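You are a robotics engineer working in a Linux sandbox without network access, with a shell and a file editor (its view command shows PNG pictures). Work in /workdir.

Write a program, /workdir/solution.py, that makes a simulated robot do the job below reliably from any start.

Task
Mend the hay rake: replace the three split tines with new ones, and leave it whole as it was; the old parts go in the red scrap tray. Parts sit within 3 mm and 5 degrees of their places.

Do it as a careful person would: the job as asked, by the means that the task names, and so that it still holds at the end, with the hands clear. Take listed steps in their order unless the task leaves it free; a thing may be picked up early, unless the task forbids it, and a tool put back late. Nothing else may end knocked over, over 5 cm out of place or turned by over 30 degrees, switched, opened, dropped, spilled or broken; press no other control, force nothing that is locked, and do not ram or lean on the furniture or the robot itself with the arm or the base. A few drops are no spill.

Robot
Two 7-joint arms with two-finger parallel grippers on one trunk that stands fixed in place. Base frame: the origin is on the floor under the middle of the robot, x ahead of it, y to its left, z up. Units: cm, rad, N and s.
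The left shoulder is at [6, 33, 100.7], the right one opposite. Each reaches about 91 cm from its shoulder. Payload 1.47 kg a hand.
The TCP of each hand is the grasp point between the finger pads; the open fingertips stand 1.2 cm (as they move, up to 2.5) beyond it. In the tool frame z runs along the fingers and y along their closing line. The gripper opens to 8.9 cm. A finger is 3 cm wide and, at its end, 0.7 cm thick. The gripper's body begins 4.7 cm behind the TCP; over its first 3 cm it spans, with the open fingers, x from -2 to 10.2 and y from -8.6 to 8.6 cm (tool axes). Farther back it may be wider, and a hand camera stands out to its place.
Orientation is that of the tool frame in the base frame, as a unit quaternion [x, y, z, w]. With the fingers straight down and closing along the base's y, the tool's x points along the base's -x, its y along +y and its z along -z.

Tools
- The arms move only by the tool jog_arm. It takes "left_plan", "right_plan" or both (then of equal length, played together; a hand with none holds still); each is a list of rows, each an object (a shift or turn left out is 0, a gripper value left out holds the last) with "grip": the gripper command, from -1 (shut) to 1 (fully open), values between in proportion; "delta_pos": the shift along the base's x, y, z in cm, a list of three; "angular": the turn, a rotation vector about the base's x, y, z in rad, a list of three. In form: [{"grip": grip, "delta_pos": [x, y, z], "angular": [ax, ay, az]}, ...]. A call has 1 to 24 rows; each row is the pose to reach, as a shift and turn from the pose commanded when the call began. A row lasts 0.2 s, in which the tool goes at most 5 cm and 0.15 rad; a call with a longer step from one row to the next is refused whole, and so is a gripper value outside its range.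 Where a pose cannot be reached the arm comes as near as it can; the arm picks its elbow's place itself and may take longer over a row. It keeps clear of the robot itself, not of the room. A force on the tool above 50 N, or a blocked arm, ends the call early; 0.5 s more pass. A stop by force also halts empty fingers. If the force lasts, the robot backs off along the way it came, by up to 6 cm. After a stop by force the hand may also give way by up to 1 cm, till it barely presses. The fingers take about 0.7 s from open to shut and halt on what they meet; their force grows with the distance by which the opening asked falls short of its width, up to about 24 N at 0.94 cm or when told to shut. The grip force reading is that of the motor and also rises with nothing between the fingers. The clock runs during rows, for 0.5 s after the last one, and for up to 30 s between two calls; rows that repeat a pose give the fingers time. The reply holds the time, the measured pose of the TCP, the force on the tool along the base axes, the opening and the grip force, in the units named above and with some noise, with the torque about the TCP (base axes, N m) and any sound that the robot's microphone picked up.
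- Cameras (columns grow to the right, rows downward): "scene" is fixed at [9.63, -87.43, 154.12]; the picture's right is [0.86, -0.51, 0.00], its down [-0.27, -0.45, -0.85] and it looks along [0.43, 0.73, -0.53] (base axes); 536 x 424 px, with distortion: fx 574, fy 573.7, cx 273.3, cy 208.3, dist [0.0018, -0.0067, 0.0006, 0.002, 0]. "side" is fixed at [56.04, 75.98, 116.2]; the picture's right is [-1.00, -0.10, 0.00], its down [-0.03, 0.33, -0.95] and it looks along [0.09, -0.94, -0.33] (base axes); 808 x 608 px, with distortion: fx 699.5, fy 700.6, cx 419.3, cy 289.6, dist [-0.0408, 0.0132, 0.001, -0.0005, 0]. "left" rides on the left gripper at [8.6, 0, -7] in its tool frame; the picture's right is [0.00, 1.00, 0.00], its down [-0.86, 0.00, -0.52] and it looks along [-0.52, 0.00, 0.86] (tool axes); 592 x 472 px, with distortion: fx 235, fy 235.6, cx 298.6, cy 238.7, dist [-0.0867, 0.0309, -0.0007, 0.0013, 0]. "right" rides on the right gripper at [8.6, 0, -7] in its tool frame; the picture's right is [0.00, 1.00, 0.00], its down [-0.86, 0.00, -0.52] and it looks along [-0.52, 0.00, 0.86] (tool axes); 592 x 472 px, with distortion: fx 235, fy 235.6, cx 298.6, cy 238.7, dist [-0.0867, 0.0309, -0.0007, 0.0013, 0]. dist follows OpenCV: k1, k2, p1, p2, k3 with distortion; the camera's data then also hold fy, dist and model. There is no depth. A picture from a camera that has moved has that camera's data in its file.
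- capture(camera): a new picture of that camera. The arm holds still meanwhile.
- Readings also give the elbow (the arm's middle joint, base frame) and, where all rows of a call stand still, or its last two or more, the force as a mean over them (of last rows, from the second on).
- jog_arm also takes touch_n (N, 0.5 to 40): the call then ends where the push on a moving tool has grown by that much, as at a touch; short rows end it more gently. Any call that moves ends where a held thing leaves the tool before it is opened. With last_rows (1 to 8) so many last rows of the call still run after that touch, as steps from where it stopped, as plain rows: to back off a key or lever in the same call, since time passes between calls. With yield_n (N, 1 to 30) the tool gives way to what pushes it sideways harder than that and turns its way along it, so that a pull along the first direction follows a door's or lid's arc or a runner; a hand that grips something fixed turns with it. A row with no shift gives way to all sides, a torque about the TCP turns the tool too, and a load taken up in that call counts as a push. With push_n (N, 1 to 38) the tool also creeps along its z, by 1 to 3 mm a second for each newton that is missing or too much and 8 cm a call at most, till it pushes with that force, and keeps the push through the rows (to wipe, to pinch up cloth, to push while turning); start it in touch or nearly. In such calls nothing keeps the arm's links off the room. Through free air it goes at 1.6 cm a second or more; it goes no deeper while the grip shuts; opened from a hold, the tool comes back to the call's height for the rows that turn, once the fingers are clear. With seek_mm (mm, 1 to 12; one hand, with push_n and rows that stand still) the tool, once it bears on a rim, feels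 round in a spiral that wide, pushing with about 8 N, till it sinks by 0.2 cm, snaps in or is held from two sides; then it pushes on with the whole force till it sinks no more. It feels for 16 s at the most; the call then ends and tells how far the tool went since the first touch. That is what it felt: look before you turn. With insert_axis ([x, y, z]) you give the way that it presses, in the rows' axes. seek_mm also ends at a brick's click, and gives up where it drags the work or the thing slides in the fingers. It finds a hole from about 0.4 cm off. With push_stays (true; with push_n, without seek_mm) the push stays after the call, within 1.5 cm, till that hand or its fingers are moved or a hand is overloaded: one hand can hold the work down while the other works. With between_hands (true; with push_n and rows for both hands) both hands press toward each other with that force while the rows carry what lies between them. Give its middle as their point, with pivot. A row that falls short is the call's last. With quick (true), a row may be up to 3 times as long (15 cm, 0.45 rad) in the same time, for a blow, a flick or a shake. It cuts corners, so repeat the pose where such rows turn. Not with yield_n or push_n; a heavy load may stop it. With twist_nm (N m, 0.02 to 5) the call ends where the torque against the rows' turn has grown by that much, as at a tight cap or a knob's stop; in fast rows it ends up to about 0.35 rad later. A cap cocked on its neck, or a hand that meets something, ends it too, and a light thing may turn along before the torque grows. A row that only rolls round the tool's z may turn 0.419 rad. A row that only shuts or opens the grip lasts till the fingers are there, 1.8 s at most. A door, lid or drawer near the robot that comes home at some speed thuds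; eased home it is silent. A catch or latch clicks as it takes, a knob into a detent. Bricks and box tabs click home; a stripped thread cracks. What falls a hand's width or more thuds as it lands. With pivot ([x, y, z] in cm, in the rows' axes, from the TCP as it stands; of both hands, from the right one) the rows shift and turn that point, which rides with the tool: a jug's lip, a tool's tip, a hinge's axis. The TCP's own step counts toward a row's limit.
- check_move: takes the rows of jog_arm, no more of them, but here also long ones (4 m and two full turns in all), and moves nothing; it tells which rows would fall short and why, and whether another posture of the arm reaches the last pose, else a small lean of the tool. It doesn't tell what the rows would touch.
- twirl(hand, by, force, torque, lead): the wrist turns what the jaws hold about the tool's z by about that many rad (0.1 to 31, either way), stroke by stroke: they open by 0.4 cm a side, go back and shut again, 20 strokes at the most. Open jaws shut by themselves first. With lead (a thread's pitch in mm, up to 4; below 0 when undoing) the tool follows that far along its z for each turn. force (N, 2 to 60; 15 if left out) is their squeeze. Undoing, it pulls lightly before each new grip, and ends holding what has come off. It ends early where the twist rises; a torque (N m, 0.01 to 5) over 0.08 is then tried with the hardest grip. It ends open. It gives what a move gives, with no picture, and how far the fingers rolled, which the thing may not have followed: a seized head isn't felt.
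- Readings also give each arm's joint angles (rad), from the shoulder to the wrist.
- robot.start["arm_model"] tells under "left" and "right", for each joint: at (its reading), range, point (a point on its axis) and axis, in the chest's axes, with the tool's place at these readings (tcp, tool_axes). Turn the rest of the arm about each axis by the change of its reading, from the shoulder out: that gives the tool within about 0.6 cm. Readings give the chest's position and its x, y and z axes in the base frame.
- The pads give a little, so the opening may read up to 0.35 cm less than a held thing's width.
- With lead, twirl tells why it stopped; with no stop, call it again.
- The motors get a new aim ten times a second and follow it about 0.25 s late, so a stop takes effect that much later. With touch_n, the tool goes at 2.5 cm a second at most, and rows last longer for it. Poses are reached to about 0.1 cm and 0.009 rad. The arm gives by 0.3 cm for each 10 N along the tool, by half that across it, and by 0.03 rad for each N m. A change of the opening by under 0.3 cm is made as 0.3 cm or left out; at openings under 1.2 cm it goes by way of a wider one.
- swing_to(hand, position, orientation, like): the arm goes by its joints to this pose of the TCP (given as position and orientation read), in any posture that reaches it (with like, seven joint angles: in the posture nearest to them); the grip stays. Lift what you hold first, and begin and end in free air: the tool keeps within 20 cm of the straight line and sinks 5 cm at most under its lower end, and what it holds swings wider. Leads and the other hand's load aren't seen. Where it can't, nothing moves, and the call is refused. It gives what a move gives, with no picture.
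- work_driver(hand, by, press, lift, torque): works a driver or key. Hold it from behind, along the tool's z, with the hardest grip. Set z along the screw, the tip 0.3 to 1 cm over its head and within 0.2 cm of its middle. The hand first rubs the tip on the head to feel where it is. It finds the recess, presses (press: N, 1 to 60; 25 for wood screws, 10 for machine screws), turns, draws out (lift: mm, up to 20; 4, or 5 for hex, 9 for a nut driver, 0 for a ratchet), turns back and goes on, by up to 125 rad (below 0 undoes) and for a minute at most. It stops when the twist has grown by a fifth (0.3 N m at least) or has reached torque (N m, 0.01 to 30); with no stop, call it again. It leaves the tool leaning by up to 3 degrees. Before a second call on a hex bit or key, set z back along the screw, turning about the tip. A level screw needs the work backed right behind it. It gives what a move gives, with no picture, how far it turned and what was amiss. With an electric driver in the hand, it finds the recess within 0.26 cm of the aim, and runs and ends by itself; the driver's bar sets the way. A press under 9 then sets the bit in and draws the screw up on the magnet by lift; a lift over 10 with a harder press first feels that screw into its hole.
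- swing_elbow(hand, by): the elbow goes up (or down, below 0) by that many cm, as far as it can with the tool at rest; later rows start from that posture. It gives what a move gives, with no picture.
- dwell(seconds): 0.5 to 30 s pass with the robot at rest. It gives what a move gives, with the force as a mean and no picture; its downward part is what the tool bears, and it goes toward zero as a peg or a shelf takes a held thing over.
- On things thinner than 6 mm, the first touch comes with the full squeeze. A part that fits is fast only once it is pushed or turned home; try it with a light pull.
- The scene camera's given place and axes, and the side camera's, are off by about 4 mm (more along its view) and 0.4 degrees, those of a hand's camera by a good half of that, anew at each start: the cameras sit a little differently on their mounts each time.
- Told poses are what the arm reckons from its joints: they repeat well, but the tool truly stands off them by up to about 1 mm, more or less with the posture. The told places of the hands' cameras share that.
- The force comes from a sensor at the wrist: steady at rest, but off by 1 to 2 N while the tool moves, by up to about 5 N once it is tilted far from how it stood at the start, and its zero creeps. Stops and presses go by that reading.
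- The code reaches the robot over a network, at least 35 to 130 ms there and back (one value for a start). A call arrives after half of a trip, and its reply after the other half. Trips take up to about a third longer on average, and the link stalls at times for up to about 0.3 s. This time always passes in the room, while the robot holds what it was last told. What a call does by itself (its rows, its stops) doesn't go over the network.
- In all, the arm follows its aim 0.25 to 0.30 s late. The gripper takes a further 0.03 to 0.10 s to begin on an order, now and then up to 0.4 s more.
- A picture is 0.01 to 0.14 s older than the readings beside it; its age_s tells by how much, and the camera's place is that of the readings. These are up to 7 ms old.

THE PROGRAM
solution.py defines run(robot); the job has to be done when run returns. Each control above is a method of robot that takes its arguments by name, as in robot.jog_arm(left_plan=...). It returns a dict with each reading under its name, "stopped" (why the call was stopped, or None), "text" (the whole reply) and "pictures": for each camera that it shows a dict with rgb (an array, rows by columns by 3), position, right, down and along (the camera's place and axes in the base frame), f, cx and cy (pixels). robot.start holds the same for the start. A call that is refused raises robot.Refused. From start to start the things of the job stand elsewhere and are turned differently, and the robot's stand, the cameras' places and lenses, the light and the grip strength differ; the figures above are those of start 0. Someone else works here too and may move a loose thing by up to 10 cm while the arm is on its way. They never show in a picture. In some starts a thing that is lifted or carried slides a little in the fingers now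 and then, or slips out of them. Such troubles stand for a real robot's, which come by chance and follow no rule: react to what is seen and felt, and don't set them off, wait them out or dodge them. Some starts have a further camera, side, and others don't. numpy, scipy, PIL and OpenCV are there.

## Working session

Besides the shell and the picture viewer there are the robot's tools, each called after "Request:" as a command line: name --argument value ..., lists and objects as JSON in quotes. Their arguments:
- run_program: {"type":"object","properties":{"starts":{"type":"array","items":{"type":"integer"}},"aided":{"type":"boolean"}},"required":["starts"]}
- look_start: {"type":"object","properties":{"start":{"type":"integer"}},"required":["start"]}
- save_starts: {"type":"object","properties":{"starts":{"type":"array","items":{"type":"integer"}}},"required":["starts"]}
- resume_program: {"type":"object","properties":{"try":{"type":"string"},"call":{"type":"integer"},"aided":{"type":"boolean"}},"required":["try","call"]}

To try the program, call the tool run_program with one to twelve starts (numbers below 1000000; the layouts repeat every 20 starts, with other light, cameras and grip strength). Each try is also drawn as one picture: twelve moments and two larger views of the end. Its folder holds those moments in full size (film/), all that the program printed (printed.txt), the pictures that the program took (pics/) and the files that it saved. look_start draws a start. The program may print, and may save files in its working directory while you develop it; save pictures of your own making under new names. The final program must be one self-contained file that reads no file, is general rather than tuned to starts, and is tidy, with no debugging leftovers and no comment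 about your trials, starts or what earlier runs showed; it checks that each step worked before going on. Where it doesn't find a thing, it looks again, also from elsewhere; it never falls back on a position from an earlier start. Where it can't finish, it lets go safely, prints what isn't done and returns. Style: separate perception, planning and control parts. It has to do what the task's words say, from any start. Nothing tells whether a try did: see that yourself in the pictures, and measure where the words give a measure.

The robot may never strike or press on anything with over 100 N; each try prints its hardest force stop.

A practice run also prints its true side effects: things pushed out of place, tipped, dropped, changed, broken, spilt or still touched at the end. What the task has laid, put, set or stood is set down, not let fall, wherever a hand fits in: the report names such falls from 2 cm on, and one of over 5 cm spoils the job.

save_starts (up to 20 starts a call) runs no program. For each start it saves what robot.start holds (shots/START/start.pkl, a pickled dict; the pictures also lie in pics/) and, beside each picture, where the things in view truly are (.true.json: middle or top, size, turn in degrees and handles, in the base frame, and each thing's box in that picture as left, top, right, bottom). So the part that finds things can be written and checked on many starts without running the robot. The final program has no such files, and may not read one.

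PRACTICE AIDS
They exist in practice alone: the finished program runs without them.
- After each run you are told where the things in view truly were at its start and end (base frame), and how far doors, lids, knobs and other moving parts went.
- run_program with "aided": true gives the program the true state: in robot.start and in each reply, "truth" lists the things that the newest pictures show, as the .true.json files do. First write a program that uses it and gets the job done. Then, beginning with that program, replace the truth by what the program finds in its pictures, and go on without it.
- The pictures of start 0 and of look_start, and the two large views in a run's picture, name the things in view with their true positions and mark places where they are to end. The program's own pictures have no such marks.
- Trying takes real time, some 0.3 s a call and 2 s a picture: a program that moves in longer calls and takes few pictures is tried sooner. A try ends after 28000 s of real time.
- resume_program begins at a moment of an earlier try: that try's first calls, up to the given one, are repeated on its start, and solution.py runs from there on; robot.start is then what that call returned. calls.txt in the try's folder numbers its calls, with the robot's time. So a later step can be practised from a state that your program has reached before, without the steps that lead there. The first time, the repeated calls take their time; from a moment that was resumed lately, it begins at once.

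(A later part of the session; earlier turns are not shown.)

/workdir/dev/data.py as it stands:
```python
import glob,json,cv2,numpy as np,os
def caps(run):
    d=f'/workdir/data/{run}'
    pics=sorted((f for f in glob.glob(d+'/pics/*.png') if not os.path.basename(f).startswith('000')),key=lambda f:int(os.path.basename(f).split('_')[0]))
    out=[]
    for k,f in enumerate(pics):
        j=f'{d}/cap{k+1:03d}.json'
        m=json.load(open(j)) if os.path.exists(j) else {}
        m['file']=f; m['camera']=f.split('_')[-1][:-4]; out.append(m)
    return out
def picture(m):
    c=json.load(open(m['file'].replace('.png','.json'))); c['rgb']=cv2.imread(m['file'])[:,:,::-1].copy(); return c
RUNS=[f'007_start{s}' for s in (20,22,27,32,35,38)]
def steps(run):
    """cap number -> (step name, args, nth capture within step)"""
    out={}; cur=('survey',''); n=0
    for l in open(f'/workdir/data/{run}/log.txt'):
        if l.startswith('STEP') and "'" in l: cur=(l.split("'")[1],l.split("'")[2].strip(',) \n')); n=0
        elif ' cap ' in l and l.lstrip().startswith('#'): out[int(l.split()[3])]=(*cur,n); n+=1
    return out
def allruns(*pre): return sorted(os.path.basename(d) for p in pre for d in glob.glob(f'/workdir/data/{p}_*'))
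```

```bash
cd /workdir/dev && cat p1_see.py
```

```text
# ---------------------------------------------------------------------------------- perception

# The outline of a finger as its own hand's camera sees it, in the frame of the tool and with y
# counted from the pad: (one end of an edge, its other end, a direction out of the finger).
FINGER_EDGES = np.array([[(1.36, 0.4, 1.23), (1.36, 0.75, 1.23), (0, 0, 1)],
                         [(1.0, 0.1, 1.21), (-1.0, 0.1, 1.21), (0, 0, 1)],
                         [(-1.5, 0.06, 0.7), (-1.5, 0.06, -1.6), (-1, 0, 0)],
                         [(1.36, 0.86, 1.0), (1.36, 0.86, -0.2), (0, 1, 0)]])
EDGE_MAPS = ("pale", "dark", "light", "warm")
SWELLING = 0.4           # by about how many pixels blur moves an edge
TINE_CELLS = 40          # how many half-centimetre squares a lying tine covers


class View:
    """A picture from a hand's camera, with the means to measure in it."""

    def __init__(self, picture, pose, opening, mount_error=np.zeros(3)):
        self.pose, self.opening = pose, opening
        self.origin = np.array(picture["position"]) + pose.axes @ mount_error
        self.axes = np.array([picture["right"], picture["down"], picture["along"]]).T
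        self.lens = np.array([[picture["f"], 0, picture["cx"]],
                              [0, picture.get("fy", picture["f"]), picture["cy"]], [0, 0, 1]])
        self.distortion = np.array(picture.get("dist", np.zeros(5)), float)
        red, green, blue = cv2.split(cv2.GaussianBlur(np.float32(picture["rgb"]), (0, 0), 0.8))
        total = red + green + blue + 150
        yellow, warm = (2 * green - red - blue) / total, 8 * (green - blue) / total
        # In "pale" a sound tine, in "dark" a split one and in "red" the tray is about 1 above the rest.
        self.maps = {"pale": np.maximum(20 * yellow, -1) + 0.8 * np.log(green + 20) + 1.5 * np.minimum(warm, 0.55),
                     "dark": -1.5 * np.log(red + 20) - 4 * (red - blue) / total,
                     "grey": 5 * np.log(green + 20) - 5.7 * np.log(red + 20),
                     "light": 1.8 * np.log(red + 20), "white": np.log(blue + 20), "warm": warm,
                     "red": np.clip(-8 * yellow - 0.2, 0, 1), "R": red, "G": green, "B": blue}
        self.free = self.past_hand(*red.shape)

    def pixels(self, points):
        """Rows and columns of points; far outside the picture for those that it cannot show."""
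        x, y, depth = np.moveaxis((points - self.origin) @ self.axes, -1, 0)
        ahead = 2 * depth > np.hypot(x, y)
        x, y = x / np.where(ahead, depth, np.inf), y / np.where(ahead, depth, np.inf)
        k1, k2, p1, p2, k3 = self.distortion
        r2 = x * x + y * y
        gain = 1 + r2 * (k1 + r2 * (k2 + r2 * k3)) + 2 * (p1 * y + p2 * x)
        column = self.lens[0, 0] * (x * gain + p2 * r2) + self.lens[0, 2]
        row = self.lens[1, 1] * (y * gain + p1 * r2) + self.lens[1, 2]
        return np.where(ahead, [row, column], -1000.0)

    def rays(self, rows, columns):
        pixels = np.stack([columns, rows], -1).astype(float)
        flat = cv2.undistortPoints(pixels.reshape(-1, 1, 2), self.lens, self.distortion)
        return np.insert(flat.reshape(pixels.shape), 2, 1.0, axis=-1) @ self.axes.T

    def past_hand(self, height, width):
        """Which pixels look past the camera's own hand."""
        camera = self.in_tool_frame()
        rays = camera.rays(*np.mgrid[2:height:4, 2:width:4])
        ends = (hand_boxes(self.opening)[1:, :, None, None] - camera.origin) / (rays + 1e-9)
        enter, leave = ends.min(1).max(-1), ends.max(1).min(-1)
        hidden = cv2.dilate(np.uint8(((enter < leave) & (leave > 0)).any(0)), np.ones((3, 3)))
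        return cv2.resize(hidden, (width, height), interpolation=cv2.INTER_NEAREST) == 0

    def without(self, things):
        """The same view, with what these balls cover left out."""
        other, covered = copy.copy(self), np.zeros(self.free.shape, np.uint8)
        sight = unit(things[:, :3] - self.origin)
        first = unit(np.cross(sight, self.axes[:, 0]))
        angles = np.arange(8)[:, None, None] * math.pi / 4
        rims = things[:, :3] + (things[:, 3:] + 0.25) * (np.cos(angles) * first
                                                         + np.sin(angles) * np.cross(sight, first))
        for rim in self.pixels(rims)[::-1].T:
            if rim.min() > -1000:
                cv2.fillConvexPoly(covered, np.int32(rim.round()), 1)
        other.free = self.free & (covered == 0)
        return other

    def in_tool_frame(self):
        other = copy.copy(self)
        other.origin, other.axes = (self.origin - self.pose.point) @ self.pose.axes, self.pose.axes.T @ self.axes
        return other

    def read(self, name, points):
        """A map's values at points of the room; NaN where they are not in sight."""
        pixels = self.pixels(points)
        values = ndimage.map_coordinates(self.maps[name], pixels, order=1)
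        return np.where(ndimage.map_coordinates(self.free, pixels, order=0), values, np.nan)

    def pixel_size(self, points):
        return np.linalg.norm(points - self.origin, axis=-1) / self.lens[0, 0]

    def edges(self, points, outward, reach, names):
        """How far outward of each point the clearest edge lies, and how strong it is."""
        size = self.pixel_size(points)[:, None]
        steps = np.linspace(-1, 1, 25)
        offsets = steps * (reach + 2.5 * size)
        inner, outer = (points[:, None] + (offsets + side * size)[..., None] * outward[:, None]
                        for side in (-1, 1))
        jump, plain = (np.sqrt(sum((self.read(name, inner) - self.read(name, outer)) ** 2 for name in maps))
                       for maps in (names, "RGB"))
        unseen = np.isnan(jump[:, 6:19]).any(1)
        jump = np.nan_to_num(jump)
        best = (jump * (1 - 0.5 * steps ** 2)).argmax(1)[:, None]
        strength = np.take_along_axis(jump, best, 1)
        near = np.abs(offsets - np.take_along_axis(offsets, best, 1)) < 2.5 * size
        plain = near * np.nan_to_num(plain)
        weights = near * np.maximum(plain - 0.7 * plain.max(1, keepdims=True), 1e-9)
        return (offsets * weights).sum(1) / weights.sum(1), np.where(unseen, np.nan, strength[:, 0])


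def fit_outline(views, outline, spread, reaches=(0.5, 0.3, 0.1, 0.0), names=EDGE_MAPS):
    """Changes a model until its outline lies on the edges in the pictures.

    `outline(view, change)` gives points of the outline and the directions out of it, and `spread`
    how large each number of the change is likely to be. Blur may swell or shrink the whole outline
    a little; that is fitted too. Returns the change, and the share of the outline in sight that
    then lies on an edge.
    """
    spread, change = np.array(spread), np.zeros(len(spread))
    for reach in reaches:
        parts = []
        for view in views:
            points, outward = outline(view, change)
            gaps, strength = view.edges(points, outward, reach, names)
            slopes = [((outline(view, change + 0.01 * step)[0] - points) * outward).sum(1) / 0.01
                      for step in np.diag(spread)]
            parts.append(np.c_[strength, (np.array([gaps, *slopes]) / view.pixel_size(points)).T,
                               np.full(len(gaps), SWELLING)])
        rows = np.vstack(parts)
        rows = rows[~np.isnan(rows[:, 0])]
        trust, gaps, slopes = np.clip(3.5 * rows[:, 0] - 0.4, 0, 1), rows[:, 1], rows[:, 2:]
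        step, scale = np.zeros(len(spread) + 1), 0.8 + 5 * reach
        for _ in range(6):
            weighted = slopes.T * trust / (1 + ((gaps - slopes @ step) / scale) ** 2) ** 2
            step = np.linalg.solve(weighted @ slopes + np.eye(len(step)),
                                   weighted @ gaps - np.r_[change / spread, 0])
        change = change + step[:-1] * spread
    return change, (trust * (np.abs(gaps - slopes @ step) < 1.3)).sum() / (len(rows) + 3)


def find_mount_error(views):
    """How far the camera sits from its given place, judged by the open fingers in its pictures."""
    def outline(view, change):
        edges = FINGER_EDGES + np.outer([1, 1, 0], [0, view.opening / 2, 0])
        start, end, out = np.moveaxis(np.vstack([edges, edges * [1, -1, 1]]), 1, 0)
        points = np.linspace(start, end, 5) - change
        normals = unit(np.cross(end - start, points - CAMERA_MOUNT))
        normals *= np.sign((normals * out).sum(-1, keepdims=True))
        return points.reshape(-1, 3), normals.reshape(-1, 3)

    whole = [view.in_tool_frame() for view in views]
    for view in whole:
        view.free = np.ones_like(view.free)
    error, support = fit_outline(whole, outline, [0.2] * 3)
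    return error if support > 0.5 else np.zeros(3)


def tine_outline(view, tine, lowest=0.0):
    """Points on the outline of a tine above a height, and the directions out of it."""
    side = unit(np.cross(tine.axis, tine.foot - view.origin))
    heights = np.r_[0.5:1.4:0.4, 2.5:10.6:0.6]
    heights = heights[heights > lowest]
    outward = [np.tile(sign * side, (len(heights), 1)) for sign in (-1, 1)]
    points = [tine.at(heights) + tine_radius(heights)[:, None] * out for out in outward]
    ends = [(lowest, -1, range(-54, 55, 18)), (TINE_LENGTH, 1, range(-54, 55, 18)), (TENON_LENGTH, -1, [-65, 65])]
    for height, sign, angles in ends:
        angles, rings = np.c_[angles] * DEG, TINE_OUTLINE[sign * (height - TINE_OUTLINE[:, 0]) >= 0]
        out = sign * np.cos(angles) * unit(np.cross(tine.at(height) - view.origin, side)) + np.sin(angles) * side
        radial = unit(out - np.outer(out @ tine.axis, tine.axis) + 1e-6 * side)
        corners = tine.at(rings[:, 0])[:, None] + rings[:, 1, None, None] * radial
        points.append(corners[(corners * out).sum(-1).argmax(0), np.arange(len(out))])
        outward.append(out)
    return np.vstack(points), np.vstack(outward)


def tine_contrast(views, feet, axes, name, lowest):
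    """For many guesses at once, how clearly a tine shows in a map: 1 is clear, 0 not at all."""
    heights = np.linspace(lowest + 0.6, TINE_LENGTH - 0.6, 7)[:, None, None]
    beside = tine_radius(heights) + 0.55
    total, count = 0.0, 3.0
    for view in views:
        middles, side = feet + heights * axes, unit(np.cross(axes, feet - view.origin))
        inside = view.read(name, middles)
        outside = np.fmax(view.read(name, middles + beside * side), view.read(name, middles - beside * side))
        ends = middles[[0, -1]]
        beyond = view.read(name, ends + [[[-1.3]], [[1.3]]] * unit(np.cross(ends - view.origin, side)))
        contrast = np.tanh(1.4 * np.vstack([inside - outside, inside[[0, -1]] - beyond]))
        total, count = total + np.nansum(contrast, 0), count + np.isfinite(contrast).sum(0)
    return total / count


def middle_value(values):
    """The median of those values that are in sight."""
    values = values[np.isfinite(values)]
    return np.median(values) if len(values) else np.nan


def grid(x_range, y_range, step, z):
    x, y = np.meshgrid(np.arange(*x_range, step), np.arange(*y_range, step), indexing="ij")
    return np.stack([x, y, np.full_like(x, z)], -1)


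def standing_map(views, feet, name):
    return tine_contrast(views, feet.reshape(-1, 3), UP, name, TENON_LENGTH).reshape(feet.shape[:2])


def best_row(scores, feet, offsets, angles):
    """The row of places, at these offsets along a line, with the best mean score: (score, row)."""
    step, best = feet[1, 0, 0] - feet[0, 0, 0], (-math.inf, None)
    for angle in angles:
        total = 0
        for dx, dy, _ in np.outer(offsets, heading(angle)) / step:
            total = total + cv2.warpAffine(scores, np.array([[1, 0, -dy], [0, 1, -dx]]), scores.shape[::-1])
        place = np.unravel_index(total.argmax(), total.shape)
        if total[place] / len(offsets) > best[0]:
            best = (total[place] / len(offsets), Oblong(at_height(feet[place], 0), angle))
    return best


def fit_rake(views, rake, filled, spread=(0.5, 0.5, 0.02)):
    """The rake moved onto the outlines of the tines in the holes `filled`, and how well it fits."""
    def outline(view, change):
        parts = [tine_outline(view, rake.moved(change).seat(index), TENON_LENGTH) for index in filled]
        return [np.vstack(part) for part in zip(*parts)]

    change, support = fit_outline(views, outline, spread)
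    return rake.moved(change), support


def find_rake(views):
    """The rake, as a row of nine standing tines; or None."""
    feet = grid(BENCH_X, BENCH_Y, 0.4, RAKE_FOOT)
    scores = np.maximum(standing_map(views, feet, "pale"), standing_map(views, feet, "dark"))
    offsets = (np.arange(RAKE_TINES) - RAKE_TINES // 2) * RAKE_PITCH
    score, row = best_row(scores, feet, offsets, np.arange(50, 130, 0.75) * DEG)
    rake, support = fit_rake(views, Rake(row.middle, row.angle), range(RAKE_TINES))
    note("rake", score, support, rake)
    return rake if score > 0.4 and support > 0.6 else None


def seat_state(views, rake, index):
    """What stands in one of the rake's holes: "sound", "split" or "nothing".

    A sound tine is as pale as the beam; a split one is weathered dark grey.
    """
    tine, support = fit_tine(views, rake.seat(index), np.diag([0.15, 0.15, 0.4]), 0.02 * np.eye(3)[:2], TENON_LENGTH)
    beam = rake.point(np.linspace(-22, 22, 40), 0, BEAM_TOP - 1.5)
    darker = middle_value(np.hstack([view.read("dark", tine.at(np.linspace(4, 10, 7)))
                                     - middle_value(view.read("dark", beam)) for view in views]))
    note("seat", index, support, darker, tine.foot - rake.seat(index).foot)
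    return "nothing" if support < 0.55 else "split" if darker > 0.55 else "sound"


def fit_tine(views, tine, shifts, turns=(), lowest=0.0, pivot=None, names=EDGE_MAPS):
    """A tine moved onto its outline by about these shifts and turns, and how well it then fits."""
    shifts, turns = np.reshape(shifts, (-1, 3)), np.reshape(turns, (-1, 3))
    pivot = tine.middle if pivot is None else pivot

    def moved(change):
        return tine.moved(pivot, change[len(shifts):] @ turns, change[:len(shifts)] @ shifts)

    change, support = fit_outline(views, lambda view, change: tine_outline(view, moved(change), lowest),
                                  np.ones(len(shifts) + len(turns)), names=names)
    return moved(change), support


def find_spares(views, known=()):
    """The new tines that stand in their block, the clearest first; `known` ones need less proof."""
    feet = grid(BENCH_X, BENCH_Y, 0.3, BLOCK_FOOT)
    scores = standing_map(views, feet, "pale")
    peaks = (scores == ndimage.maximum_filter(scores, 9)) & (scores > 0.42)
    found = []
    for score, foot in sorted(zip(scores[peaks], feet[peaks].tolist()), reverse=True)[:10]:
        tine, support = fit_tine(views, Tine(np.array(foot), UP), 0.5 * np.eye(3)[:2], lowest=TENON_LENGTH)
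        note("spare?", score, support, tine.foot)
        needed = 0.55 if any(segment_gap(tine, other) < 1 for other in known) else max(0.65, 1.38 - score)
        if support > needed and all(segment_gap(tine, other) > 3 for other in found):
            found.append(tine)
    return found


def fit_tray(views, rough):
    """The tray moved onto the outline of what is red; or None if that does not fit."""
    def outline(view, change):
        tray, steps = rough.moved(change), np.linspace(-0.85, 0.85, 12)
        outward = np.repeat([-tray.across, tray.across, -tray.along, tray.along], len(steps), 0)
        rim, base = rim_points(tray, TRAY_OUTER, TRAY_RIM, steps), rim_points(tray, TRAY_BASE, BENCH_Z, steps)
        base += (view.origin - base) * (TRAY_RIM - BENCH_Z) / (view.origin[2] - BENCH_Z)
        return np.where(((base - rim) * outward).sum(1, keepdims=True) > 0, base, rim), outward

    change, support = fit_outline(views, outline, (2, 2, 0.2), (2.5, 1.5, 0.8, 0.4, 0.2), ("red",))
    note("tray", support, change)
    return rough.moved(change) if support > 0.5 else None


def find_tray(views):
    """The red tray; or None."""
    places = grid(BENCH_X, BENCH_Y, 0.5, (BENCH_Z + TRAY_RIM) / 2)
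    votes = np.array([view.read("red", places) for view in views]) - 0.5
    votes = np.nansum(votes, 0) / np.maximum(np.isfinite(votes).sum(0), 1)
    best, rough = 0.1, None
    for angle in np.arange(0, 180, 5) * DEG:
        spread = Oblong(np.zeros(3), angle).local(grid((-12, 12.1), (-12, 12.1), 0.5, 0))
        shape = np.float64((np.abs(spread) < TRAY_OUTER).all(-1))
        scores = cv2.filter2D(votes, -1, cv2.blur(shape, (5, 5)) / shape.sum())
        if scores.max() > best:
            best, rough = scores.max(), Oblong(at_height(places.reshape(-1, 3)[scores.argmax()], 0), angle)
    return rough and fit_tray(views, rough)


def find_hole(views, near):
    """The mouth of an empty hole in the beam, near that point; or None."""
    places = grid(near[0] + np.array([-1, 1]), near[1] + np.array([-1, 1]), 0.1, BEAM_TOP).reshape(-1, 3)
    ring = np.array([heading(angle) for angle in np.arange(0, 360, 20) * DEG])
    contrast = np.hstack([view.read("light", places[:, None] + 0.85 * ring)
                          - view.read("light", places[:, None] + 0.3 * ring) for view in views])
    scores = np.nansum(np.minimum(contrast, 1), 1) / (np.isfinite(contrast).sum(1) + 2)
    rough = places[scores.argmax()]
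    change, support = fit_outline(views, lambda view, change: (rough + [*change, 0] + HOLE_RADIUS * ring, ring),
                                  (0.3, 0.3), (0.3, 0.2, 0.1), ("light",))
    note("hole", scores.max(), support, rough + [*change, 0] - near)
    return rough + [*change, 0] if scores.max() > 0.45 and support > 0.5 else None


def fit_leaflet(views, rough):
    """The leaflet moved onto its outline, and how well it then fits."""
    def outline(view, change):
        leaflet, steps = rough.moved(change), np.linspace(-0.9, 0.9, 14)
        ends = np.repeat([-1.0, 1.0], len(steps))
        along, up = np.r_[steps, steps, ends], np.r_[ends, steps, steps]
        points = leaflet_points(leaflet, along, up)
        sight, outward = unit(points - view.origin), leaflet_points(leaflet, along + np.trunc(along), up + np.trunc(up)) - points
        return points, unit(np.cross(sight, np.cross(outward, sight)))

    change, support = fit_outline(views, outline, (2, 2, 0.1), (3, 2, 1.5, 1, 0.5, 0.3), ("white", "light"))
    return rough.moved(change), support


def find_leaflet(views):
    """The lower edge of the leaflet that stands behind the work; or None."""
    places = grid(BENCH_X, BENCH_Y, 1.0, BENCH_Z)
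    steps = np.array([view.read("white", places + [0.5, 0, 1.2]) - view.read("white", places - [1.5, 0, 0])
                      for view in views])
    scores = np.nansum(np.tanh(3 * steps), 0) / (np.isfinite(steps).sum(0) + 0.3)
    for _ in range(6):
        _, edge = best_row(scores, places, np.linspace(-1, 1, 21) * LEAFLET_HALF_WIDTH, np.arange(44, 137, 2) * DEG)
        leaflet, support = max((fit_leaflet(views, edge.moved(shift * edge.along)) for shift in (0, -5, 5, -10, 10)),
                               key=lambda fit: fit[1])
        note("leaflet", support, leaflet)
        if support > 0.6:
            return leaflet
        scores[(np.abs(edge.local(places)) < (LEAFLET_HALF_WIDTH, 3)).all(-1)] = 0
    return None


def tray_contents(views, tray):
    """The places in the tray, along and across it, that are seen to hold something."""
    local = grid((-8.75, 8.8), (-5.25, 5.3), 0.5, 0)[..., :2].reshape(-1, 2)
    red = np.fmax.reduce([view.read("red", tray.point(*local.T, TRAY_FLOOR + 1)) for view in views])
    return local[red < 0.5 * middle_value(red)]


def foot_first(views, tine):
    """Above 0 if the tine's widths fit this way round, below 0 if the other way; 1 is a clear case."""
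    heights, rows = np.arange(0.5, TINE_LENGTH - 0.4, 0.125), []
    own, other = tine_radius(heights), tine_radius(TINE_LENGTH - heights)
    for view in views:
        side = np.tile(unit(np.cross(tine.axis, tine.foot - view.origin)), (len(heights), 1))
        gaps, strength = zip(*(view.edges(tine.at(heights) + out * (own + other)[:, None] / 2, out, 0.15, EDGE_MAPS)
                               for out in (side, -side)))
        seen = np.min(strength, 0) > 0.2
        rows.append(np.c_[np.mean(gaps, 0) - middle_value(np.mean(gaps, 0)[seen]), (own - other) / 2][seen])
    found, expected = np.vstack(rows).T
    return np.clip(found, -0.12, 0.12) @ expected / (expected @ expected + 0.01)


def fit_loose(views, tine, floor=BENCH_Z):
    """A loose tine moved onto its outline and the right way round, and how well it then fits."""
    if tine.level and tine.middle[2] < floor + TINE_RADIUS + 0.5:
        tine = Tine(at_height(tine.foot, floor + TINE_RADIUS), heading(bearing(tine.axis)), tine.split)
        shifts, turns = 0.5 * np.eye(3)[:2], 0.1 * UP
    else:
        side = unit(np.cross(UP, tine.axis) + 1e-6)
        shifts, turns = 0.5 * np.eye(3), [0.1 * side, 0.1 * np.cross(tine.axis, side)]
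    tine, support = fit_tine(views, tine, shifts, turns, names=EDGE_MAPS + ("grey",) * tine.split)
    return (tine if foot_first(views, tine) > 0 else tine.reversed()), support


def with_tine_maps(view, split, bench):
    """The view with more maps: "tine", "like" (it has a tine's colour) and "ridge" (it is also thin).

    Colours are judged against that of the bench at the given points.
    """
    red, green, blue = (np.log((cv2.blur(view.maps[name], (3, 3)) + 5) / (middle_value(view.read(name, bench)) + 5))
                        for name in "RGB")
    if split:
        like = (green - red > 0.1) & (blue - red > 0.1) & (np.abs(green) < 1.1)
    else:
        straw = (view.maps["B"] < 0.9 * view.maps["G"]) & (view.maps["G"] < 1.02 * view.maps["R"])
        like = straw & (green - red > 0.02) & (green > 0.1)
    tine, other = view.maps["grey" if split else "pale"], copy.copy(view)
    ridge = ndimage.white_tophat(cv2.blur(tine, (3, 3)), 23)
    other.maps = {**view.maps, "tine": tine, "like": np.float32(like), "ridge": like * np.tanh(1.4 * ridge)}
    return other


def could_rest(tine, props):
    """Whether a tine could stay as it is: flat on the bench, or its upper half on one of these balls."""
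    points = tine.at(TINE_LENGTH / 2 + math.copysign(1, tine.axis[2]) * np.arange(-1.5, 6))
    gap = (np.linalg.norm(points[:, None] - props[:, :3], axis=2) - props[:, 3]).min()
    return gap < TINE_RADIUS + 0.5 or points[-1, 2] < TRAY_FLOOR + TINE_RADIUS + 0.1


def find_loose(views, split, around, reach, props):
    """The tines of one kind that lie, or lean on props, within reach of a point; the clearest first."""
    spans = np.clip(around[:2, None] + [-reach, reach], *np.transpose([[BENCH_X, BENCH_Y]]))
    views = [with_tine_maps(view, split, grid(*(around[:2, None] + [-16, 16]), 1.5, BENCH_Z)) for view in views]
    middles = np.stack([grid(*spans, 0.5, BENCH_Z + z) for z in np.arange(TINE_RADIUS, 6.5, 0.65)], 2)
    ridges = np.array([view.read("ridge", middles) for view in views])
    scores = np.nansum(ridges - 0.25, 0) / (np.isfinite(ridges).sum(0) + 1)
    scores[scores < 0.7 * ndimage.maximum_filter(scores, (5, 5, 9))] = 0
    middles = middles.reshape(-1, 3)[np.argsort(-scores, None)[:1500], None, None]
    rise = np.minimum((middles[..., 2:] - BENCH_Z - TINE_RADIUS) / (TINE_LENGTH / 2), 0.95) * [[[-1]], [[0]], [[1]]]
    level = np.array([heading(angle) for angle in np.arange(0, 180, 7.5) * DEG])
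    axes = level * np.sqrt(1 - rise ** 2) + rise * UP
    feet, axes = (middles - axes * TINE_LENGTH / 2).reshape(-1, 3), axes.reshape(-1, 3)
    like = np.vstack([view.read("like", feet + np.linspace(1, 10, 5)[:, None, None] * axes) for view in views])
    coloured = np.nansum(like, 0) > 0.6 * np.isfinite(like).sum(0) + 1
    feet, axes, found = feet[coloured], axes[coloured], []
    scores = tine_contrast(views, feet, axes, "tine", 0.0)
    for _ in range(8):
        if scores.max(initial=0) < 0.35:
            break
        best = scores.argmax()
        tine, support = fit_loose(views, fit_loose(views, Tine(feet[best], axes[best], split))[0])
        note("loose?", scores[best], support, tine.middle, tine.axis, foot_first(views, tine))
        found.append((support - 0.2 * (not could_rest(tine, props)), tine))
        offsets = feet + axes * TINE_LENGTH / 2 - tine.at(np.linspace(0, TINE_LENGTH, 8))[:, None]
        scores[np.linalg.norm(offsets * [1, 1, 0.4], axis=2).min(0) < 1.3] = -1
        scores[best] = -1
    found = [tine for support, tine in sorted(found, key=lambda pair: -pair[0]) if support > 0.7]
    return [tine for rank, tine in enumerate(found) if all(segment_gap(tine, other) > 0.8 for other in found[:rank])]


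def lengthened(held, extra):
    """A held tine that juts out farther than it seemed: its foot lies on the same line of sight."""
    sight = held.foot - CAMERA_MOUNT
    foot = held.foot + sight * extra / max(-sight @ held.axis, 0.6 * np.linalg.norm(sight))
    return Tine(foot, unit(held.at((PAD_MIDDLE - held.foot) @ held.axis) - foot), held.split)


def find_held(views, held):
    """Where a tine now sits between the fingers, in the tool's frame; None if it does not show.

    Of the ways that fit the pictures, a slide toward the foot is the likeliest and a swing the least.
    """
    views, closing = [view.in_tool_frame() for view in views], np.array([0.0, 1.0, 0.0])
    height = (PAD_MIDDLE - held.foot) @ held.axis
    pivot, best, found = held.at(height), 0.45, None
    for swing in np.array([0, 4, -4, 9, -9, 16, -16, 25, -25]) * DEG:
        axis = turn(swing * closing) @ held.axis
        aside = np.cross(axis, closing)
        for slide in np.arange(-1, 6) * 0.8:
            tine, support = fit_tine(views, Tine(pivot - (height + slide) * axis, axis, held.split),
                                     [0.5 * axis, 0.1 * closing, 0.07 * aside],
                                     [(0.8 * DEG + abs(swing) / 6) * closing, 0.7 * DEG * aside], pivot=pivot)
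            slid = (pivot - tine.foot) @ tine.axis - height
            score = support - max(0.01 * slid, -0.08 * slid) - 0.3 * np.linalg.norm(tine.axis - held.axis) ** 0.5
            if score > best:
                best, found = score, tine
        if best > 0.72:
            break
    note("held", best, found and (found.foot - held.foot, np.cross(held.axis, found.axis)[1] / DEG))
    return found
```

```bash
cd /workdir/dev && cat dbg.py lib.py; grep -n "STEP\|TROUBLE\|capture" ../data/016_start122/log.txt | cut -c1-150 | head -80
```

```text
# ---- development hooks
import json, time
np.set_printoptions(precision=2, suppress=True, linewidth=200)
LOG = open('log.txt', 'w')
def note(*a): print(*[round(float(x), 2) if isinstance(x, (float, np.floating)) else x for x in a], file=LOG, flush=True)
_call = Station.call
def call(st, name, **k):
    r = _call(st, name, **k); st.k = getattr(st, 'k', 0) + 1
    h = 'left' if ('left_plan' in k or k.get('hand') == 'left') else 'right'
    if name == 'check_move':
        if 'short' in r['text']: note('   check', r['text'][:200].replace('\n', ' '))
    elif name != 'capture':
        note(f"   #{st.k} {name[:3]} {h[0]} t={r['clock']} p={r[h+'_position']} F={r[h+'_contact_force']} w={r[h+'_grip_width']} g={r[h+'_grasp_force']} q={np.round(r[h+'_joint angles'],1).tolist()} {r['stopped'] or ''} {[l for l in r['text'].splitlines() if l.startswith('heard')] or ''}")
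    else:
        st.n = getattr(st, 'n', 0) + 1; h = k['camera']; T = r.get('truth', [])
        extra = ''
        c = [t for t in T if t['name'].endswith(' tine')]
        if c and 0.5 < st.readings[h+'_grip_width'] < 1.7:
            P = np.array(st.readings[h+'_position']); R = Rotation.from_quat(st.readings[h+'_orientation']).as_matrix()
            t = min(c, key=lambda t: np.linalg.norm(t['centre'] - P)); extra = f"INHAND {(t['centre']-P)@R} tilt {t['tilt']}"
        note(f'   #{st.k} cap', h, st.n, extra)
        json.dump(dict(camera=h, truth=T, readings={a: b for a, b in st.readings.items() if a.startswith(('left_', 'right_', 'clock'))}), open(f'cap{st.n:03d}.json', 'w'))
    return r
Station.call = call
import pickle,time,sys
from data import *
exec(''.join(open('/workdir/dev/'+f).read() for f in ('p0_head.py','p1_see.py','p2_plan.py')))
def pose_of(r,h): return Pose(np.array(r[h+'_position']),Rotation.from_quat(r[h+'_orientation']).as_matrix())
def mk(m,err=None):
    h=m['camera']; p=picture(m); v=View(p,pose_of(m['readings'],h),m['readings'][h+'_grip_width'],np.zeros(3) if err is None else err[h]); v.rgb=p['rgb']; return v
def startview(s,h):
    st=pickle.load(open(f'/workdir/shots/{s}/start.pkl','rb')); v=View(st['pictures'][h],pose_of(st,h),st[h+'_grip_width']); v.rgb=st['pictures'][h]['rgb']; return v
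def true_rake(T):
    rk=np.array(sorted({tuple(t['centre']) for t in T if 'tine' in t['name'] and t['centre'][2]>82},key=lambda c:c[1]))
    d=np.polyfit(np.arange(9),rk,1)[0]
    return Rake(at_height(rk.mean(0),0),bearing(d))
def draw(v,pts,k=3,crop=None,mask=False):
    im=v.rgb[:,:,::-1].copy()
    if mask: im[~v.free]=im[~v.free]//2+np.uint8([100,0,0])
    im=cv2.resize(im,None,fx=k,fy=k,interpolation=cv2.INTER_CUBIC)
    for P,col in zip(pts,((0,0,255),(0,255,0),(255,0,0),(255,0,255),(0,255,255),(255,255,0))*9):
        for r,c in v.pixels(np.reshape(P,(-1,3))).T: cv2.circle(im,(int((c+.5)*k),int((r+.5)*k)),1,col,-1)
    if crop is not None:
        r,c=(v.pixels(np.array(crop[0]))*k).astype(int); w,h=crop[1:]
        im=cv2.warpAffine(im,np.float32([[1,0,w//2-c],[0,1,h//2-r]]),(w,h))
    return im
def sheet(ims,cols,name='m'):
    ims=list(ims)
    while len(ims)%cols: ims.append(np.zeros_like(ims[0]))
    cv2.imwrite(f'/workdir/view/{name}.png',np.vstack([np.hstack(ims[i:i+cols]) for i in range(0,len(ims),cols)]))
np.set_printoptions(precision=2,suppress=True,linewidth=200)
NOTES=[]; VERB=[False]
def note(*a):
    NOTES.append(a)
    if VERB[0]: print('   ',*[round(float(x), 2) if isinstance(x, (float, np.floating)) else x for x in a])
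_m=caps('013_start101')[0]; _p=picture(_m); _P=pose_of(_m['readings'],_m['camera'])
CAM_IN_TOOL=_P.axes.T@np.array([_p['right'],_p['down'],_p['along']]).T
def bare(run,n,err=None,opening=8.88):
    f=glob.glob(f'/workdir/data/{run}/pics/{n:03d}_*.png')[0]; h=f.split('_')[-1][:-4]; p=picture({'file':f})
    R=Rotation.from_matrix(np.array([p['right'],p['down'],p['along']]).T@CAM_IN_TOOL.T).as_matrix()
    v=View(p,Pose(np.array(p['position'])-R@CAMERA_MOUNT,R),opening,np.zeros(3) if err is None else err[h]); v.rgb=p['rgb']; v.hand=h; return v
def nums(run): return sorted(int(os.path.basename(f)[:3]) for f in glob.glob(f'/workdir/data/{run}/pics/*.png') if not os.path.basename(f).startswith('000'))
def bare_setup(run):
    N=nums(run); err={'left':find_mount_error([bare(run,N[0])]),'right':find_mount_error([bare(run,N[3])])}
    V=[bare(run,N[k],err) for k in (1,2,4,5)]; rake=find_rake(V); R=[v.without(rake_balls(rake,range(9))) for v in V]
    return N,err,rake,find_tray(R),find_leaflet(R),find_spares(R)
40:STEP ('pull', 2)
56:STEP ('discard',)
77:STEP ('pull', 3)
93:STEP ('discard',)
109:TROUBLE the tray has been moved
111:STEP ('discard',)
127:TROUBLE the tray has been moved
129:STEP ('discard',)
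150:STEP ('pull', 7)
167:STEP ('discard',)
188:STEP ('take_spare', 7)
209:STEP ('insert', 7)
212:TROUBLE the left hand did not get there (stopped in row 14 (left hand): the held thing left the tool; the commanded pose is now the measured one)
215:STEP ('search', Stray(tine=Tine(foot=array([48.48, 26.01, 89.14]), axis=array([-0., -0.,  1.]), split=False), seen=False, tried=[]))
260:STEP ('gather', Stray(tine=Tine(foot=array([37.36,  3.31, 74.7 ]), axis=array([0.57, 0.82, 0.  ]), split=False), seen=True, tried=[]))
281:TROUBLE the left hand did not get there (stopped in row 6 (left hand): the held thing left the tool; the commanded pose is now the measured one)
284:STEP ('search', Stray(tine=Tine(foot=array([37.3 ,  3.26, 77.96]), axis=array([0.57, 0.82, 0.  ]), split=False), seen=False, tried=[]))
311:STEP ('gather', Stray(tine=Tine(foot=array([37.28,  3.34, 74.7 ]), axis=array([0.57, 0.82, 0.  ]), split=False), seen=True, tried=[]))
331:TROUBLE the fingers did not close on the tine
334:STEP ('search', Stray(tine=Tine(foot=array([37.28,  3.34, 74.7 ]), axis=array([0.57, 0.82, 0.  ]), split=False), seen=False, tried=[0.907571211037
362:STEP ('gather', Stray(tine=Tine(foot=array([40.46,  9.68, 74.7 ]), axis=array([0.56, 0.83, 0.  ]), split=False), seen=True, tried=[0.9075712110370
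388:STEP ('turn_over',)
398:STEP ('search', Stray(tine=Tine(foot=array([39.12, -4.16, 74.71]), axis=array([-0.09,  1.  ,  0.  ]), split=False), seen=False, tried=[]))
426:STEP ('gather', Stray(tine=Tine(foot=array([38.95, -4.07, 74.7 ]), axis=array([-0.09,  1.  ,  0.  ]), split=False), seen=True, tried=[]))
451:STEP ('insert', 7)
454:TROUBLE the left hand did not get there (stopped in row 13 (left hand): the held thing left the tool; the commanded pose is now the measured one)
457:STEP ('search', Stray(tine=Tine(foot=array([41.41,  7.63, 93.53]), axis=array([0.19, 0.79, 0.58]), split=False), seen=False, tried=[]))
481:STEP ('gather', Stray(tine=Tine(foot=array([43.27,  7.57, 74.7 ]), axis=array([0.11, 0.99, 0.  ]), split=False), seen=True, tried=[]))
504:STEP ('turn_over',)
514:STEP ('search', Stray(tine=Tine(foot=array([38.4 ,  2.85, 74.7 ]), axis=array([-0.08,  1.  ,  0.  ]), split=False), seen=False, tried=[]))
542:STEP ('gather', Stray(tine=Tine(foot=array([38.26,  2.98, 74.7 ]), axis=array([-0.08,  1.  ,  0.  ]), split=False), seen=True, tried=[]))
565:STEP ('insert', 7)
583:STEP ('press', 7)
600:STEP ('take_spare', 3)
617:STEP ('insert', 3)
635:STEP ('press', 3)
655:STEP ('take_spare', 2)
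673:STEP ('insert', 2)
708:STEP ('press', 2)
722:STEP ('check',)
743:STEP None
```

```bash
cd /workdir/dev && sed -n 56,150p ../data/016_start122/log.txt | sed 's/ q=\[[^]]*\]//' | cut -c1-170; grep -h "^tray" ../data/016_*/log.txt | head -100 | awk '{printf "%s | ", $0} NR%3==0 {print ""}'
```

```text
STEP ('discard',)
plan reach the tray 0.16
   #40 jog r t=56.0 p=[66.33, -17.97, 98.92] F=[0.2, 0.2, 0.0] w=1.35 g=28.1  
   #41 cap right 10 INHAND [-0.11 -0.05  1.48] tilt 91
held 0.85 (array([0.07, 0.04, 0.09]), np.float64(-0.04849177244043534))
   #42 cap right 11 INHAND [-0.04 -0.04  1.55] tilt 91
tray 0.83 [0.38 0.35 0.  ]
plan reach the tray 0.16
   #44 jog r t=57.9 p=[66.7, -17.71, 99.05] F=[0.2, 0.3, -0.2] w=1.35 g=27.4  
   #45 jog r t=59.2 p=[66.71, -17.67, 89.16] F=[0.1, 0.4, 0.1] w=1.35 g=28.5  
   #46 jog r t=63.4 p=[66.62, -17.73, 80.24] F=[0.2, 0.3, 0.0] w=1.35 g=28.1  
   #47 cap right 12 INHAND [-0.15 -0.04  1.47] tilt 91
tray 0.9 [ 0.06 -0.1   0.  ]
   #48 jog r t=67.7 p=[66.73, -17.75, 77.2] F=[0.4, 0.2, 0.1] w=1.35 g=28.4 stopped in row 18 (right hand): the force on the tool changed by as much as was asked; the com
   #49 jog r t=69.1 p=[66.72, -17.75, 77.19] F=[0.4, 0.4, 0.0] w=2.25 g=0.0  
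   #50 dwe r t=71.1 p=[66.72, -17.74, 77.2] F=[0.4, 0.2, 0.0] w=2.25 g=0.1  
   #51 jog r t=72.7 p=[66.69, -17.74, 79.21] F=[0.3, 0.2, -0.2] w=2.25 g=0.0  
   #52 jog r t=74.8 p=[66.71, -17.78, 99.06] F=[0.1, 0.5, 0.0] w=2.25 g=0.1  
   #53 jog r t=76.4 p=[66.7, -17.77, 98.96] F=[0.2, 0.4, -0.2] w=8.88 g=0.0  
   #54 cap right 13 
scrap 0 36
STEP ('pull', 3)
plan reach a split tine 0.42
   #55 jog r t=78.2 p=[66.7, -17.77, 98.97] F=[0.3, 0.4, -0.1] w=3.4 g=0.0  
   #57 jog r t=83.2 p=[44.43, 3.28, 95.41] F=[0.2, 0.7, -0.4] w=3.4 g=0.0  
   #58 cap right 14 
   #59 jog r t=84.6 p=[45.79, 3.33, 87.06] F=[0.2, 0.6, -0.3] w=3.4 g=0.1  
   #60 cap right 15 
seat 3 0.89 1.64 [ 0.01 -0.02  0.  ]
   #61 jog r t=87.4 p=[49.4, 3.76, 83.46] F=[0.2, 0.9, -0.5] w=3.4 g=0.0  
   #62 jog r t=88.6 p=[49.38, 3.76, 83.47] F=[0.2, 0.9, -0.4] w=3.4 g=0.0  
   #63 jog r t=90.2 p=[49.38, 3.79, 83.47] F=[0.2, 1.9, -0.4] w=1.4 g=28.0  
   #64 jog r t=91.4 p=[49.38, 3.79, 83.47] F=[0.2, 2.1, -0.3] w=1.4 g=27.6  
   #65 jog r t=94.3 p=[49.36, 3.75, 84.85] F=[0.1, 1.1, -0.7] w=1.4 g=27.4  ['heard: pop']
   #66 jog r t=96.3 p=[49.4, 3.72, 88.05] F=[0.2, 0.7, -0.6] w=1.4 g=27.9  
   #67 cap right 16 INHAND [-0.1  -0.11  1.45] tilt 0
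hole 0.9 0.86 [-0.06  0.01  2.2 ]
STEP ('discard',)
plan reach the tray 0.17
   #69 jog r t=102.0 p=[61.16, -18.0, 99.02] F=[0.2, 0.6, -0.1] w=1.4 g=27.9  
   #70 cap right 17 INHAND [-0.16  0.02  1.43] tilt 90
held 0.7 (array([-0.12,  0.04,  0.43]), np.float64(-3.8519283882103257))
   #71 jog r t=104.8 p=[61.16, -18.09, 106.07] F=[0.3, 0.7, 0.0] w=1.4 g=27.9  
   #72 cap right 18 INHAND [-0.2   0.01  1.46] tilt 90
held 0.75 (array([0.05, 0.03, 0.04]), np.float64(0.0375536300605867))
   #73 cap right 19 INHAND [-0.2   0.01  1.46] tilt 90
tray 0.75 [-0.34  0.28 -0.04]
plan reach the tray 0.17
   #75 jog r t=107.1 p=[60.9, -17.76, 98.94] F=[0.4, 0.5, -0.3] w=1.4 g=28.2  
   #76 jog r t=108.5 p=[60.91, -17.81, 89.19] F=[0.3, 0.4, -0.4] w=1.4 g=27.3  
   #77 jog r t=113.0 p=[60.88, -17.75, 80.19] F=[0.2, 0.6, -0.4] w=1.4 g=28.2  
   #78 cap right 20 INHAND [-0.24 -0.04  1.44] tilt 90
tray 0.88 [ 0.37 -0.24  0.04]
TROUBLE the tray has been moved
   #79 jog r t=116.4 p=[60.84, -17.76, 99.06] F=[0.3, 0.5, -0.6] w=1.4 g=28.4  
STEP ('discard',)
plan reach the tray 0.17
   #81 jog r t=117.9 p=[61.22, -18.07, 98.9] F=[0.2, 0.5, -0.2] w=1.4 g=27.8  
   #82 cap right 21 INHAND [-0.22 -0.05  1.47] tilt 90
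held 0.7 (array([-0.14,  0.03,  0.41]), np.float64(-3.8612774338778415))
   #83 jog r t=120.6 p=[61.23, -18.17, 105.97] F=[0.1, 0.8, -0.4] w=1.4 g=28.2  
   #84 cap right 22 INHAND [-0.2  -0.06  1.45] tilt 90
held 0.79 (array([0.02, 0.02, 0.01]), np.float64(0.04209317186276133))
   #85 cap right 23 INHAND [-0.2  -0.06  1.45] tilt 90
tray 0.67 [-0.49  0.34 -0.06]
plan reach the tray 0.17
   #87 jog r t=123.0 p=[60.75, -17.67, 98.94] F=[0.1, 0.5, -0.4] w=1.4 g=28.2  
   #88 jog r t=124.4 p=[60.83, -17.65, 89.14] F=[0.1, 0.5, -0.3] w=1.4 g=27.9  
   #89 jog r t=128.6 p=[60.78, -17.6, 80.24] F=[0.0, 0.6, -0.5] w=1.4 g=27.8  
   #90 cap right 24 INHAND [-0.17 -0.06  1.44] tilt 90
tray 0.88 [ 0.48 -0.31  0.06]
TROUBLE the tray has been moved
   #91 jog r t=131.8 p=[60.74, -17.63, 99.08] F=[0.3, 0.5, -0.6] w=1.4 g=27.6  
STEP ('discard',)
plan reach the tray 0.17
   #93 jog r t=133.4 p=[61.21, -18.09, 98.96] F=[0.2, 0.4, -0.5] w=1.4 g=28.0  
   #94 cap right 25 INHAND [-0.19 -0.03  1.45] tilt 90
held 0.74 (array([-0.01, -0.03, -0.01]), np.float64(0.026485869288107755))
   #95 cap right 26 INHAND [-0.19 -0.03  1.45] tilt 90
tray 0.82 [-0.05  0.09 -0.  ]
plan reach the tray 0.17
   #97 jog r t=135.3 p=[61.15, -18.01, 98.94] F=[0.2, 0.5, -0.6] w=1.4 g=27.9  
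   #98 jog r t=136.7 p=[61.19, -18.13, 89.19] F=[0.3, 0.6, 0.0] w=1.4 g=27.8  
   #99 jog r t=140.8 p=[61.12, -17.91, 80.22] F=[0.3, 0.6, -0.3] w=1.4 g=28.1  
   #100 cap right 27 INHAND [-0.14 -0.03  1.44] tilt 90
tray 0.89 [ 0.05 -0.09  0.  ]
   #101 jog r t=145.0 p=[61.16, -18.02, 77.3] F=[0.4, 0.5, -0.1] w=1.4 g=28.2 stopped in row 18 (right hand): the force on the tool changed by as much as was asked; the c
   #102 jog r t=146.4 p=[61.16, -18.02, 77.3] F=[0.2, 0.5, -0.1] w=2.25 g=0.0  
   #103 dwe r t=148.4 p=[61.16, -18.02, 77.3] F=[0.3, 0.5, -0.2] w=2.25 g=0.0  
   #104 jog r t=150.0 p=[61.15, -17.97, 79.27] F=[0.1, 0.5, -0.6] w=2.27 g=0.1  
   #105 jog r t=152.0 p=[61.12, -18.01, 99.03] F=[0.0, 0.5, -1.1] w=2.25 g=0.1  
   #106 jog r t=154.0 p=[61.15, -18.02, 99.07] F=[0.3, 0.5, -0.5] w=8.85 g=0.1  
   #107 cap right 28 
scrap 36 92
STEP ('pull', 7)
tray 0.9 [-0.83  0.36  0.08] | tray 0.83 [0.38 0.35 0.  ] | tray 0.9 [ 0.06 -0.1   0.  ] | 
tray 0.75 [-0.34  0.28 -0.04] | tray 0.88 [ 0.37 -0.24  0.04] | tray 0.67 [-0.49  0.34 -0.06] | 
tray 0.88 [ 0.48 -0.31  0.06] | tray 0.82 [-0.05  0.09 -0.  ] | tray 0.89 [ 0.05 -0.09  0.  ] | 
tray 0.87 [-0.05  0.08 -0.  ] | tray 0.91 [ 0.05 -0.13  0.  ] | tray 0.75 [-0.36 -0.   -0.03] | 
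tray 0.93 [0.07 0.06 0.03] | tray 0.93 [ 0.05 -0.03 -0.  ] | tray 0.95 [-0.06 -0.01  0.  ] | 
tray 0.9 [-0.    0.03 -0.01] | tray 0.83 [-0.07 -0.05 -0.01] | tray 0.95 [0.06 0.05 0.02] | 
tray 0.84 [-0.93 -0.27  0.02] | tray 0.83 [0.13 0.28 0.  ] | tray 0.89 [ 0.06 -0.09  0.  ] | 
tray 0.83 [-0.11  0.1   0.  ] | tray 0.89 [ 0.07 -0.05 -0.  ] | tray 0.87 [-0.06  0.06 -0.  ] | 
tray 0.91 [ 0.07 -0.09  0.  ] | tray 0.89 [-0.52  0.53 -0.04] | tray 0.83 [ 0.26  0.1  -0.01] | 
tray 0.89 [-0.   -0.15  0.  ] | tray 0.83 [ 0.02  0.11 -0.  ] | tray 0.82 [ 0.04 -0.14  0.  ] | 
tray 0.87 [-0.04  0.18 -0.  ] | tray 0.91 [ 0.01 -0.14  0.  ] | tray 0.95 [-0.66 -0.11  0.01] | 
tray 0.84 [0.13 0.24 0.01] | tray 0.9 [ 0.06 -0.09  0.  ] | tray 0.82 [-0.03  0.09 -0.  ] | 
tray 0.89 [ 0.02 -0.07  0.  ] | tray 0.86 [-0.02  0.09  0.  ] | tray 0.91 [ 0.06 -0.14 -0.  ] | 
tray 0.87 [-0.8  -0.03  0.09] | tray 0.76 [0.25 0.22 0.01] | tray 0.89 [ 0.09 -0.06 -0.01] | 
tray 0.73 [-0.1   0.08  0.  ] | tray 0.9 [ 0.14 -0.09  0.  ] | tray 0.78 [-0.07  0.05  0.  ] | 
tray 0.86 [ 0.09 -0.01 -0.  ] | tray 0.73 [-0.65  0.16  0.07] | tray 0.83 [ 0.19  0.04 -0.01] | 
tray 0.9 [ 0.08 -0.02  0.  ] | tray 0.72 [-0.14  0.01  0.01] | tray 0.85 [ 0.16 -0.01 -0.01] | 
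tray 0.71 [-0.07  0.06  0.  ] | tray 0.91 [ 0.13 -0.05 -0.  ] | tray 0.84 [-0.96  0.65  0.02] | 
tray 0.74 [ 0.11 -0.1  -0.  ] | tray 0.89 [ 0.06  0.01 -0.  ] | tray 0.84 [-0.01  0.07  0.  ] | 
tray 0.9 [ 0.   -0.07 -0.  ] | tray 0.88 [-0.01  0.02 -0.  ] | tray 0.91 [ 0.03 -0.01  0.  ] | 
tray 0.87 [-0.82  0.14  0.05] | tray 0.73 [0.51 0.26 0.01] | tray 0.89 [-0.03 -0.33 -0.01] | 
tray 0.83 [-0.07  0.03 -0.01] | tray 0.89 [ 0.02 -0.04  0.  ] | tray 0.86 [-0.02  0.14 -0.01] | 
tray 0.88 [ 0.05 -0.13  0.01] | tray 0.83 [-0.53  0.42 -0.11] | tray 0.84 [0.1  0.13 0.  ] | 
tray 0.89 [ 0.01 -0.09 -0.  ] | tray 0.83 [-0.04  0.13 -0.  ] | tray 0.89 [ 0.11 -0.12  0.  ] | 
tray 0.88 [-0.06  0.07 -0.  ] | tray 0.91 [ 0.04 -0.12 -0.  ] | tray 0.67 [-1.04  0.2   0.04] | 
tray 0.83 [-0.01 -0.18  0.01] | tray 0.9 [ 0.    0.03 -0.  ] | tray 0.89 [ 0.03 -0.01 -0.  ] | 
tray 0.89 [-0.02 -0.01  0.  ] | tray 0.85 [-0.04 -0.01  0.  ] | tray 0.9 [ 0.08  0.02 -0.  ] | 
```

```bash
cd /workdir/dev && sed -n 305,335p ../data/016_start122/log.txt | sed 's/ q=\[[^]]*\]//' | cut -c1-200; cat data.py
```

```text
loose? 0.56 0.25 [48.06 35.45 78.26] [ 0.07  0.7  -0.71] 0.0
loose? 0.48 0.0 [51.48  4.43 78.95] [-0.12  0.99 -0.01] 0.0
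loose? 0.45 0.77 [ 71.5  -13.06  75.09] [ 0.47 -0.79 -0.4 ] 0.05
loose? 0.45 0.27 [46.   35.32 78.02] [-0.32 -0.69  0.65] 0.41
loose? 0.44 0.5 [ 72.17 -14.85  74.7 ] [ 0.2  -0.98 -0.  ] 0.14
loose? 0.44 0.5 [ 72.17 -14.85  74.7 ] [ 0.2  -0.98 -0.  ] 0.14
STEP ('gather', Stray(tine=Tine(foot=array([37.28,  3.34, 74.7 ]), axis=array([0.57, 0.82, 0.  ]), split=False), seen=True, tried=[]))
plan grip the fallen tine 4.85
grip left Grip(slant=0.9075712110370514, lean=np.float64(0.0), height=5.8, opening=5.775260777782631, skew=np.float64(0.8726646259971648))
   #217 jog l t=342.9 p=[40.44, 7.77, 98.99] F=[0.2, -0.1, 0.4] w=8.88 g=0.1  
   #218 jog l t=343.7 p=[40.44, 7.77, 98.99] F=[0.1, 0.1, 0.3] w=8.88 g=0.0  
   #219 jog l t=345.1 p=[40.4, 7.79, 107.98] F=[0.5, 0.0, 0.1] w=8.88 g=0.1  
   #220 swi l t=349.5 p=[40.52, 8.44, 108.05] F=[0.1, -0.3, 0.2] w=8.88 g=0.2  
   #222 jog l t=351.1 p=[40.47, 8.41, 98.94] F=[0.3, 0.1, 0.3] w=8.88 g=0.1  
   #223 cap left 53 
   #224 jog l t=352.7 p=[40.46, 8.41, 98.94] F=[0.2, 0.0, 0.2] w=5.8 g=0.1  
   #225 jog l t=359.3 p=[40.55, 8.37, 83.97] F=[0.2, 0.0, 0.5] w=5.8 g=0.2  
   #226 cap left 54 
close 0.97 [-0.01 -0.08  0.  ] 1.0 0.82
   #227 jog l t=362.0 p=[40.46, 8.38, 79.01] F=[0.3, -0.1, 0.3] w=5.8 g=0.0  
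   #228 jog l t=367.2 p=[40.49, 8.35, 76.62] F=[0.1, 0.1, 0.7] w=5.8 g=0.0 stopped in row 22 (left hand): the force on the tool changed by as much as was asked; the commanded pose now lies on the row'
gather height [ 0.01  0.01 -0.35]
   #229 jog l t=368.0 p=[40.49, 8.36, 76.92] F=[0.3, -0.1, 0.3] w=5.8 g=0.1  
   #230 jog l t=369.6 p=[40.51, 8.35, 76.94] F=[0.1, 0.1, 0.3] w=1.35 g=0.1  
   #231 jog l t=371.0 p=[40.51, 8.35, 76.94] F=[0.2, 0.0, 0.3] w=2.15 g=0.0  
   #232 jog l t=372.4 p=[40.51, 8.35, 76.94] F=[0.2, 0.0, 0.3] w=0.0 g=22.7  
TROUBLE the fingers did not close on the tine
   #233 jog l t=373.8 p=[40.51, 8.35, 76.95] F=[0.0, 0.0, 0.2] w=2.2 g=0.1  
   #234 jog l t=377.4 p=[40.49, 8.4, 99.05] F=[-0.1, 0.1, 0.4] w=2.2 g=0.2  
STEP ('search', Stray(tine=Tine(foot=array([37.28,  3.34, 74.7 ]), axis=array([0.57, 0.82, 0.  ]), split=False), seen=False, tried=[0.9075712110370514]))
plan look there 0.3
import glob,json,cv2,numpy as np,os
def caps(run):
    d=f'/workdir/data/{run}'
    pics=sorted((f for f in glob.glob(d+'/pics/*.png') if not os.path.basename(f).startswith('000')),key=lambda f:int(os.path.basename(f).split('_')[0]))
    out=[]
    for k,f in enumerate(pics):
        j=f'{d}/cap{k+1:03d}.json'
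        m=json.load(open(j)) if os.path.exists(j) else {}
        m['file']=f; m['camera']=f.split('_')[-1][:-4]; out.append(m)
    return out
def picture(m):
    c=json.load(open(m['file'].replace('.png','.json'))); c['rgb']=cv2.imread(m['file'])[:,:,::-1].copy(); return c
RUNS=[f'007_start{s}' for s in (20,22,27,32,35,38)]
def steps(run):
    """cap number -> (step name, args, nth capture within step)"""
    out={}; cur=('survey',''); n=0
    for l in open(f'/workdir/data/{run}/log.txt'):
        if l.startswith('STEP') and "'" in l: cur=(l.split("'")[1],l.split("'")[2].strip(',) \n')); n=0
        elif ' cap ' in l and l.lstrip().startswith('#'): out[int(l.split()[3])]=(*cur,n); n+=1
    return out
def allruns(*pre): return sorted(os.path.basename(d) for p in pre for d in glob.glob(f'/workdir/data/{p}_*'))
```

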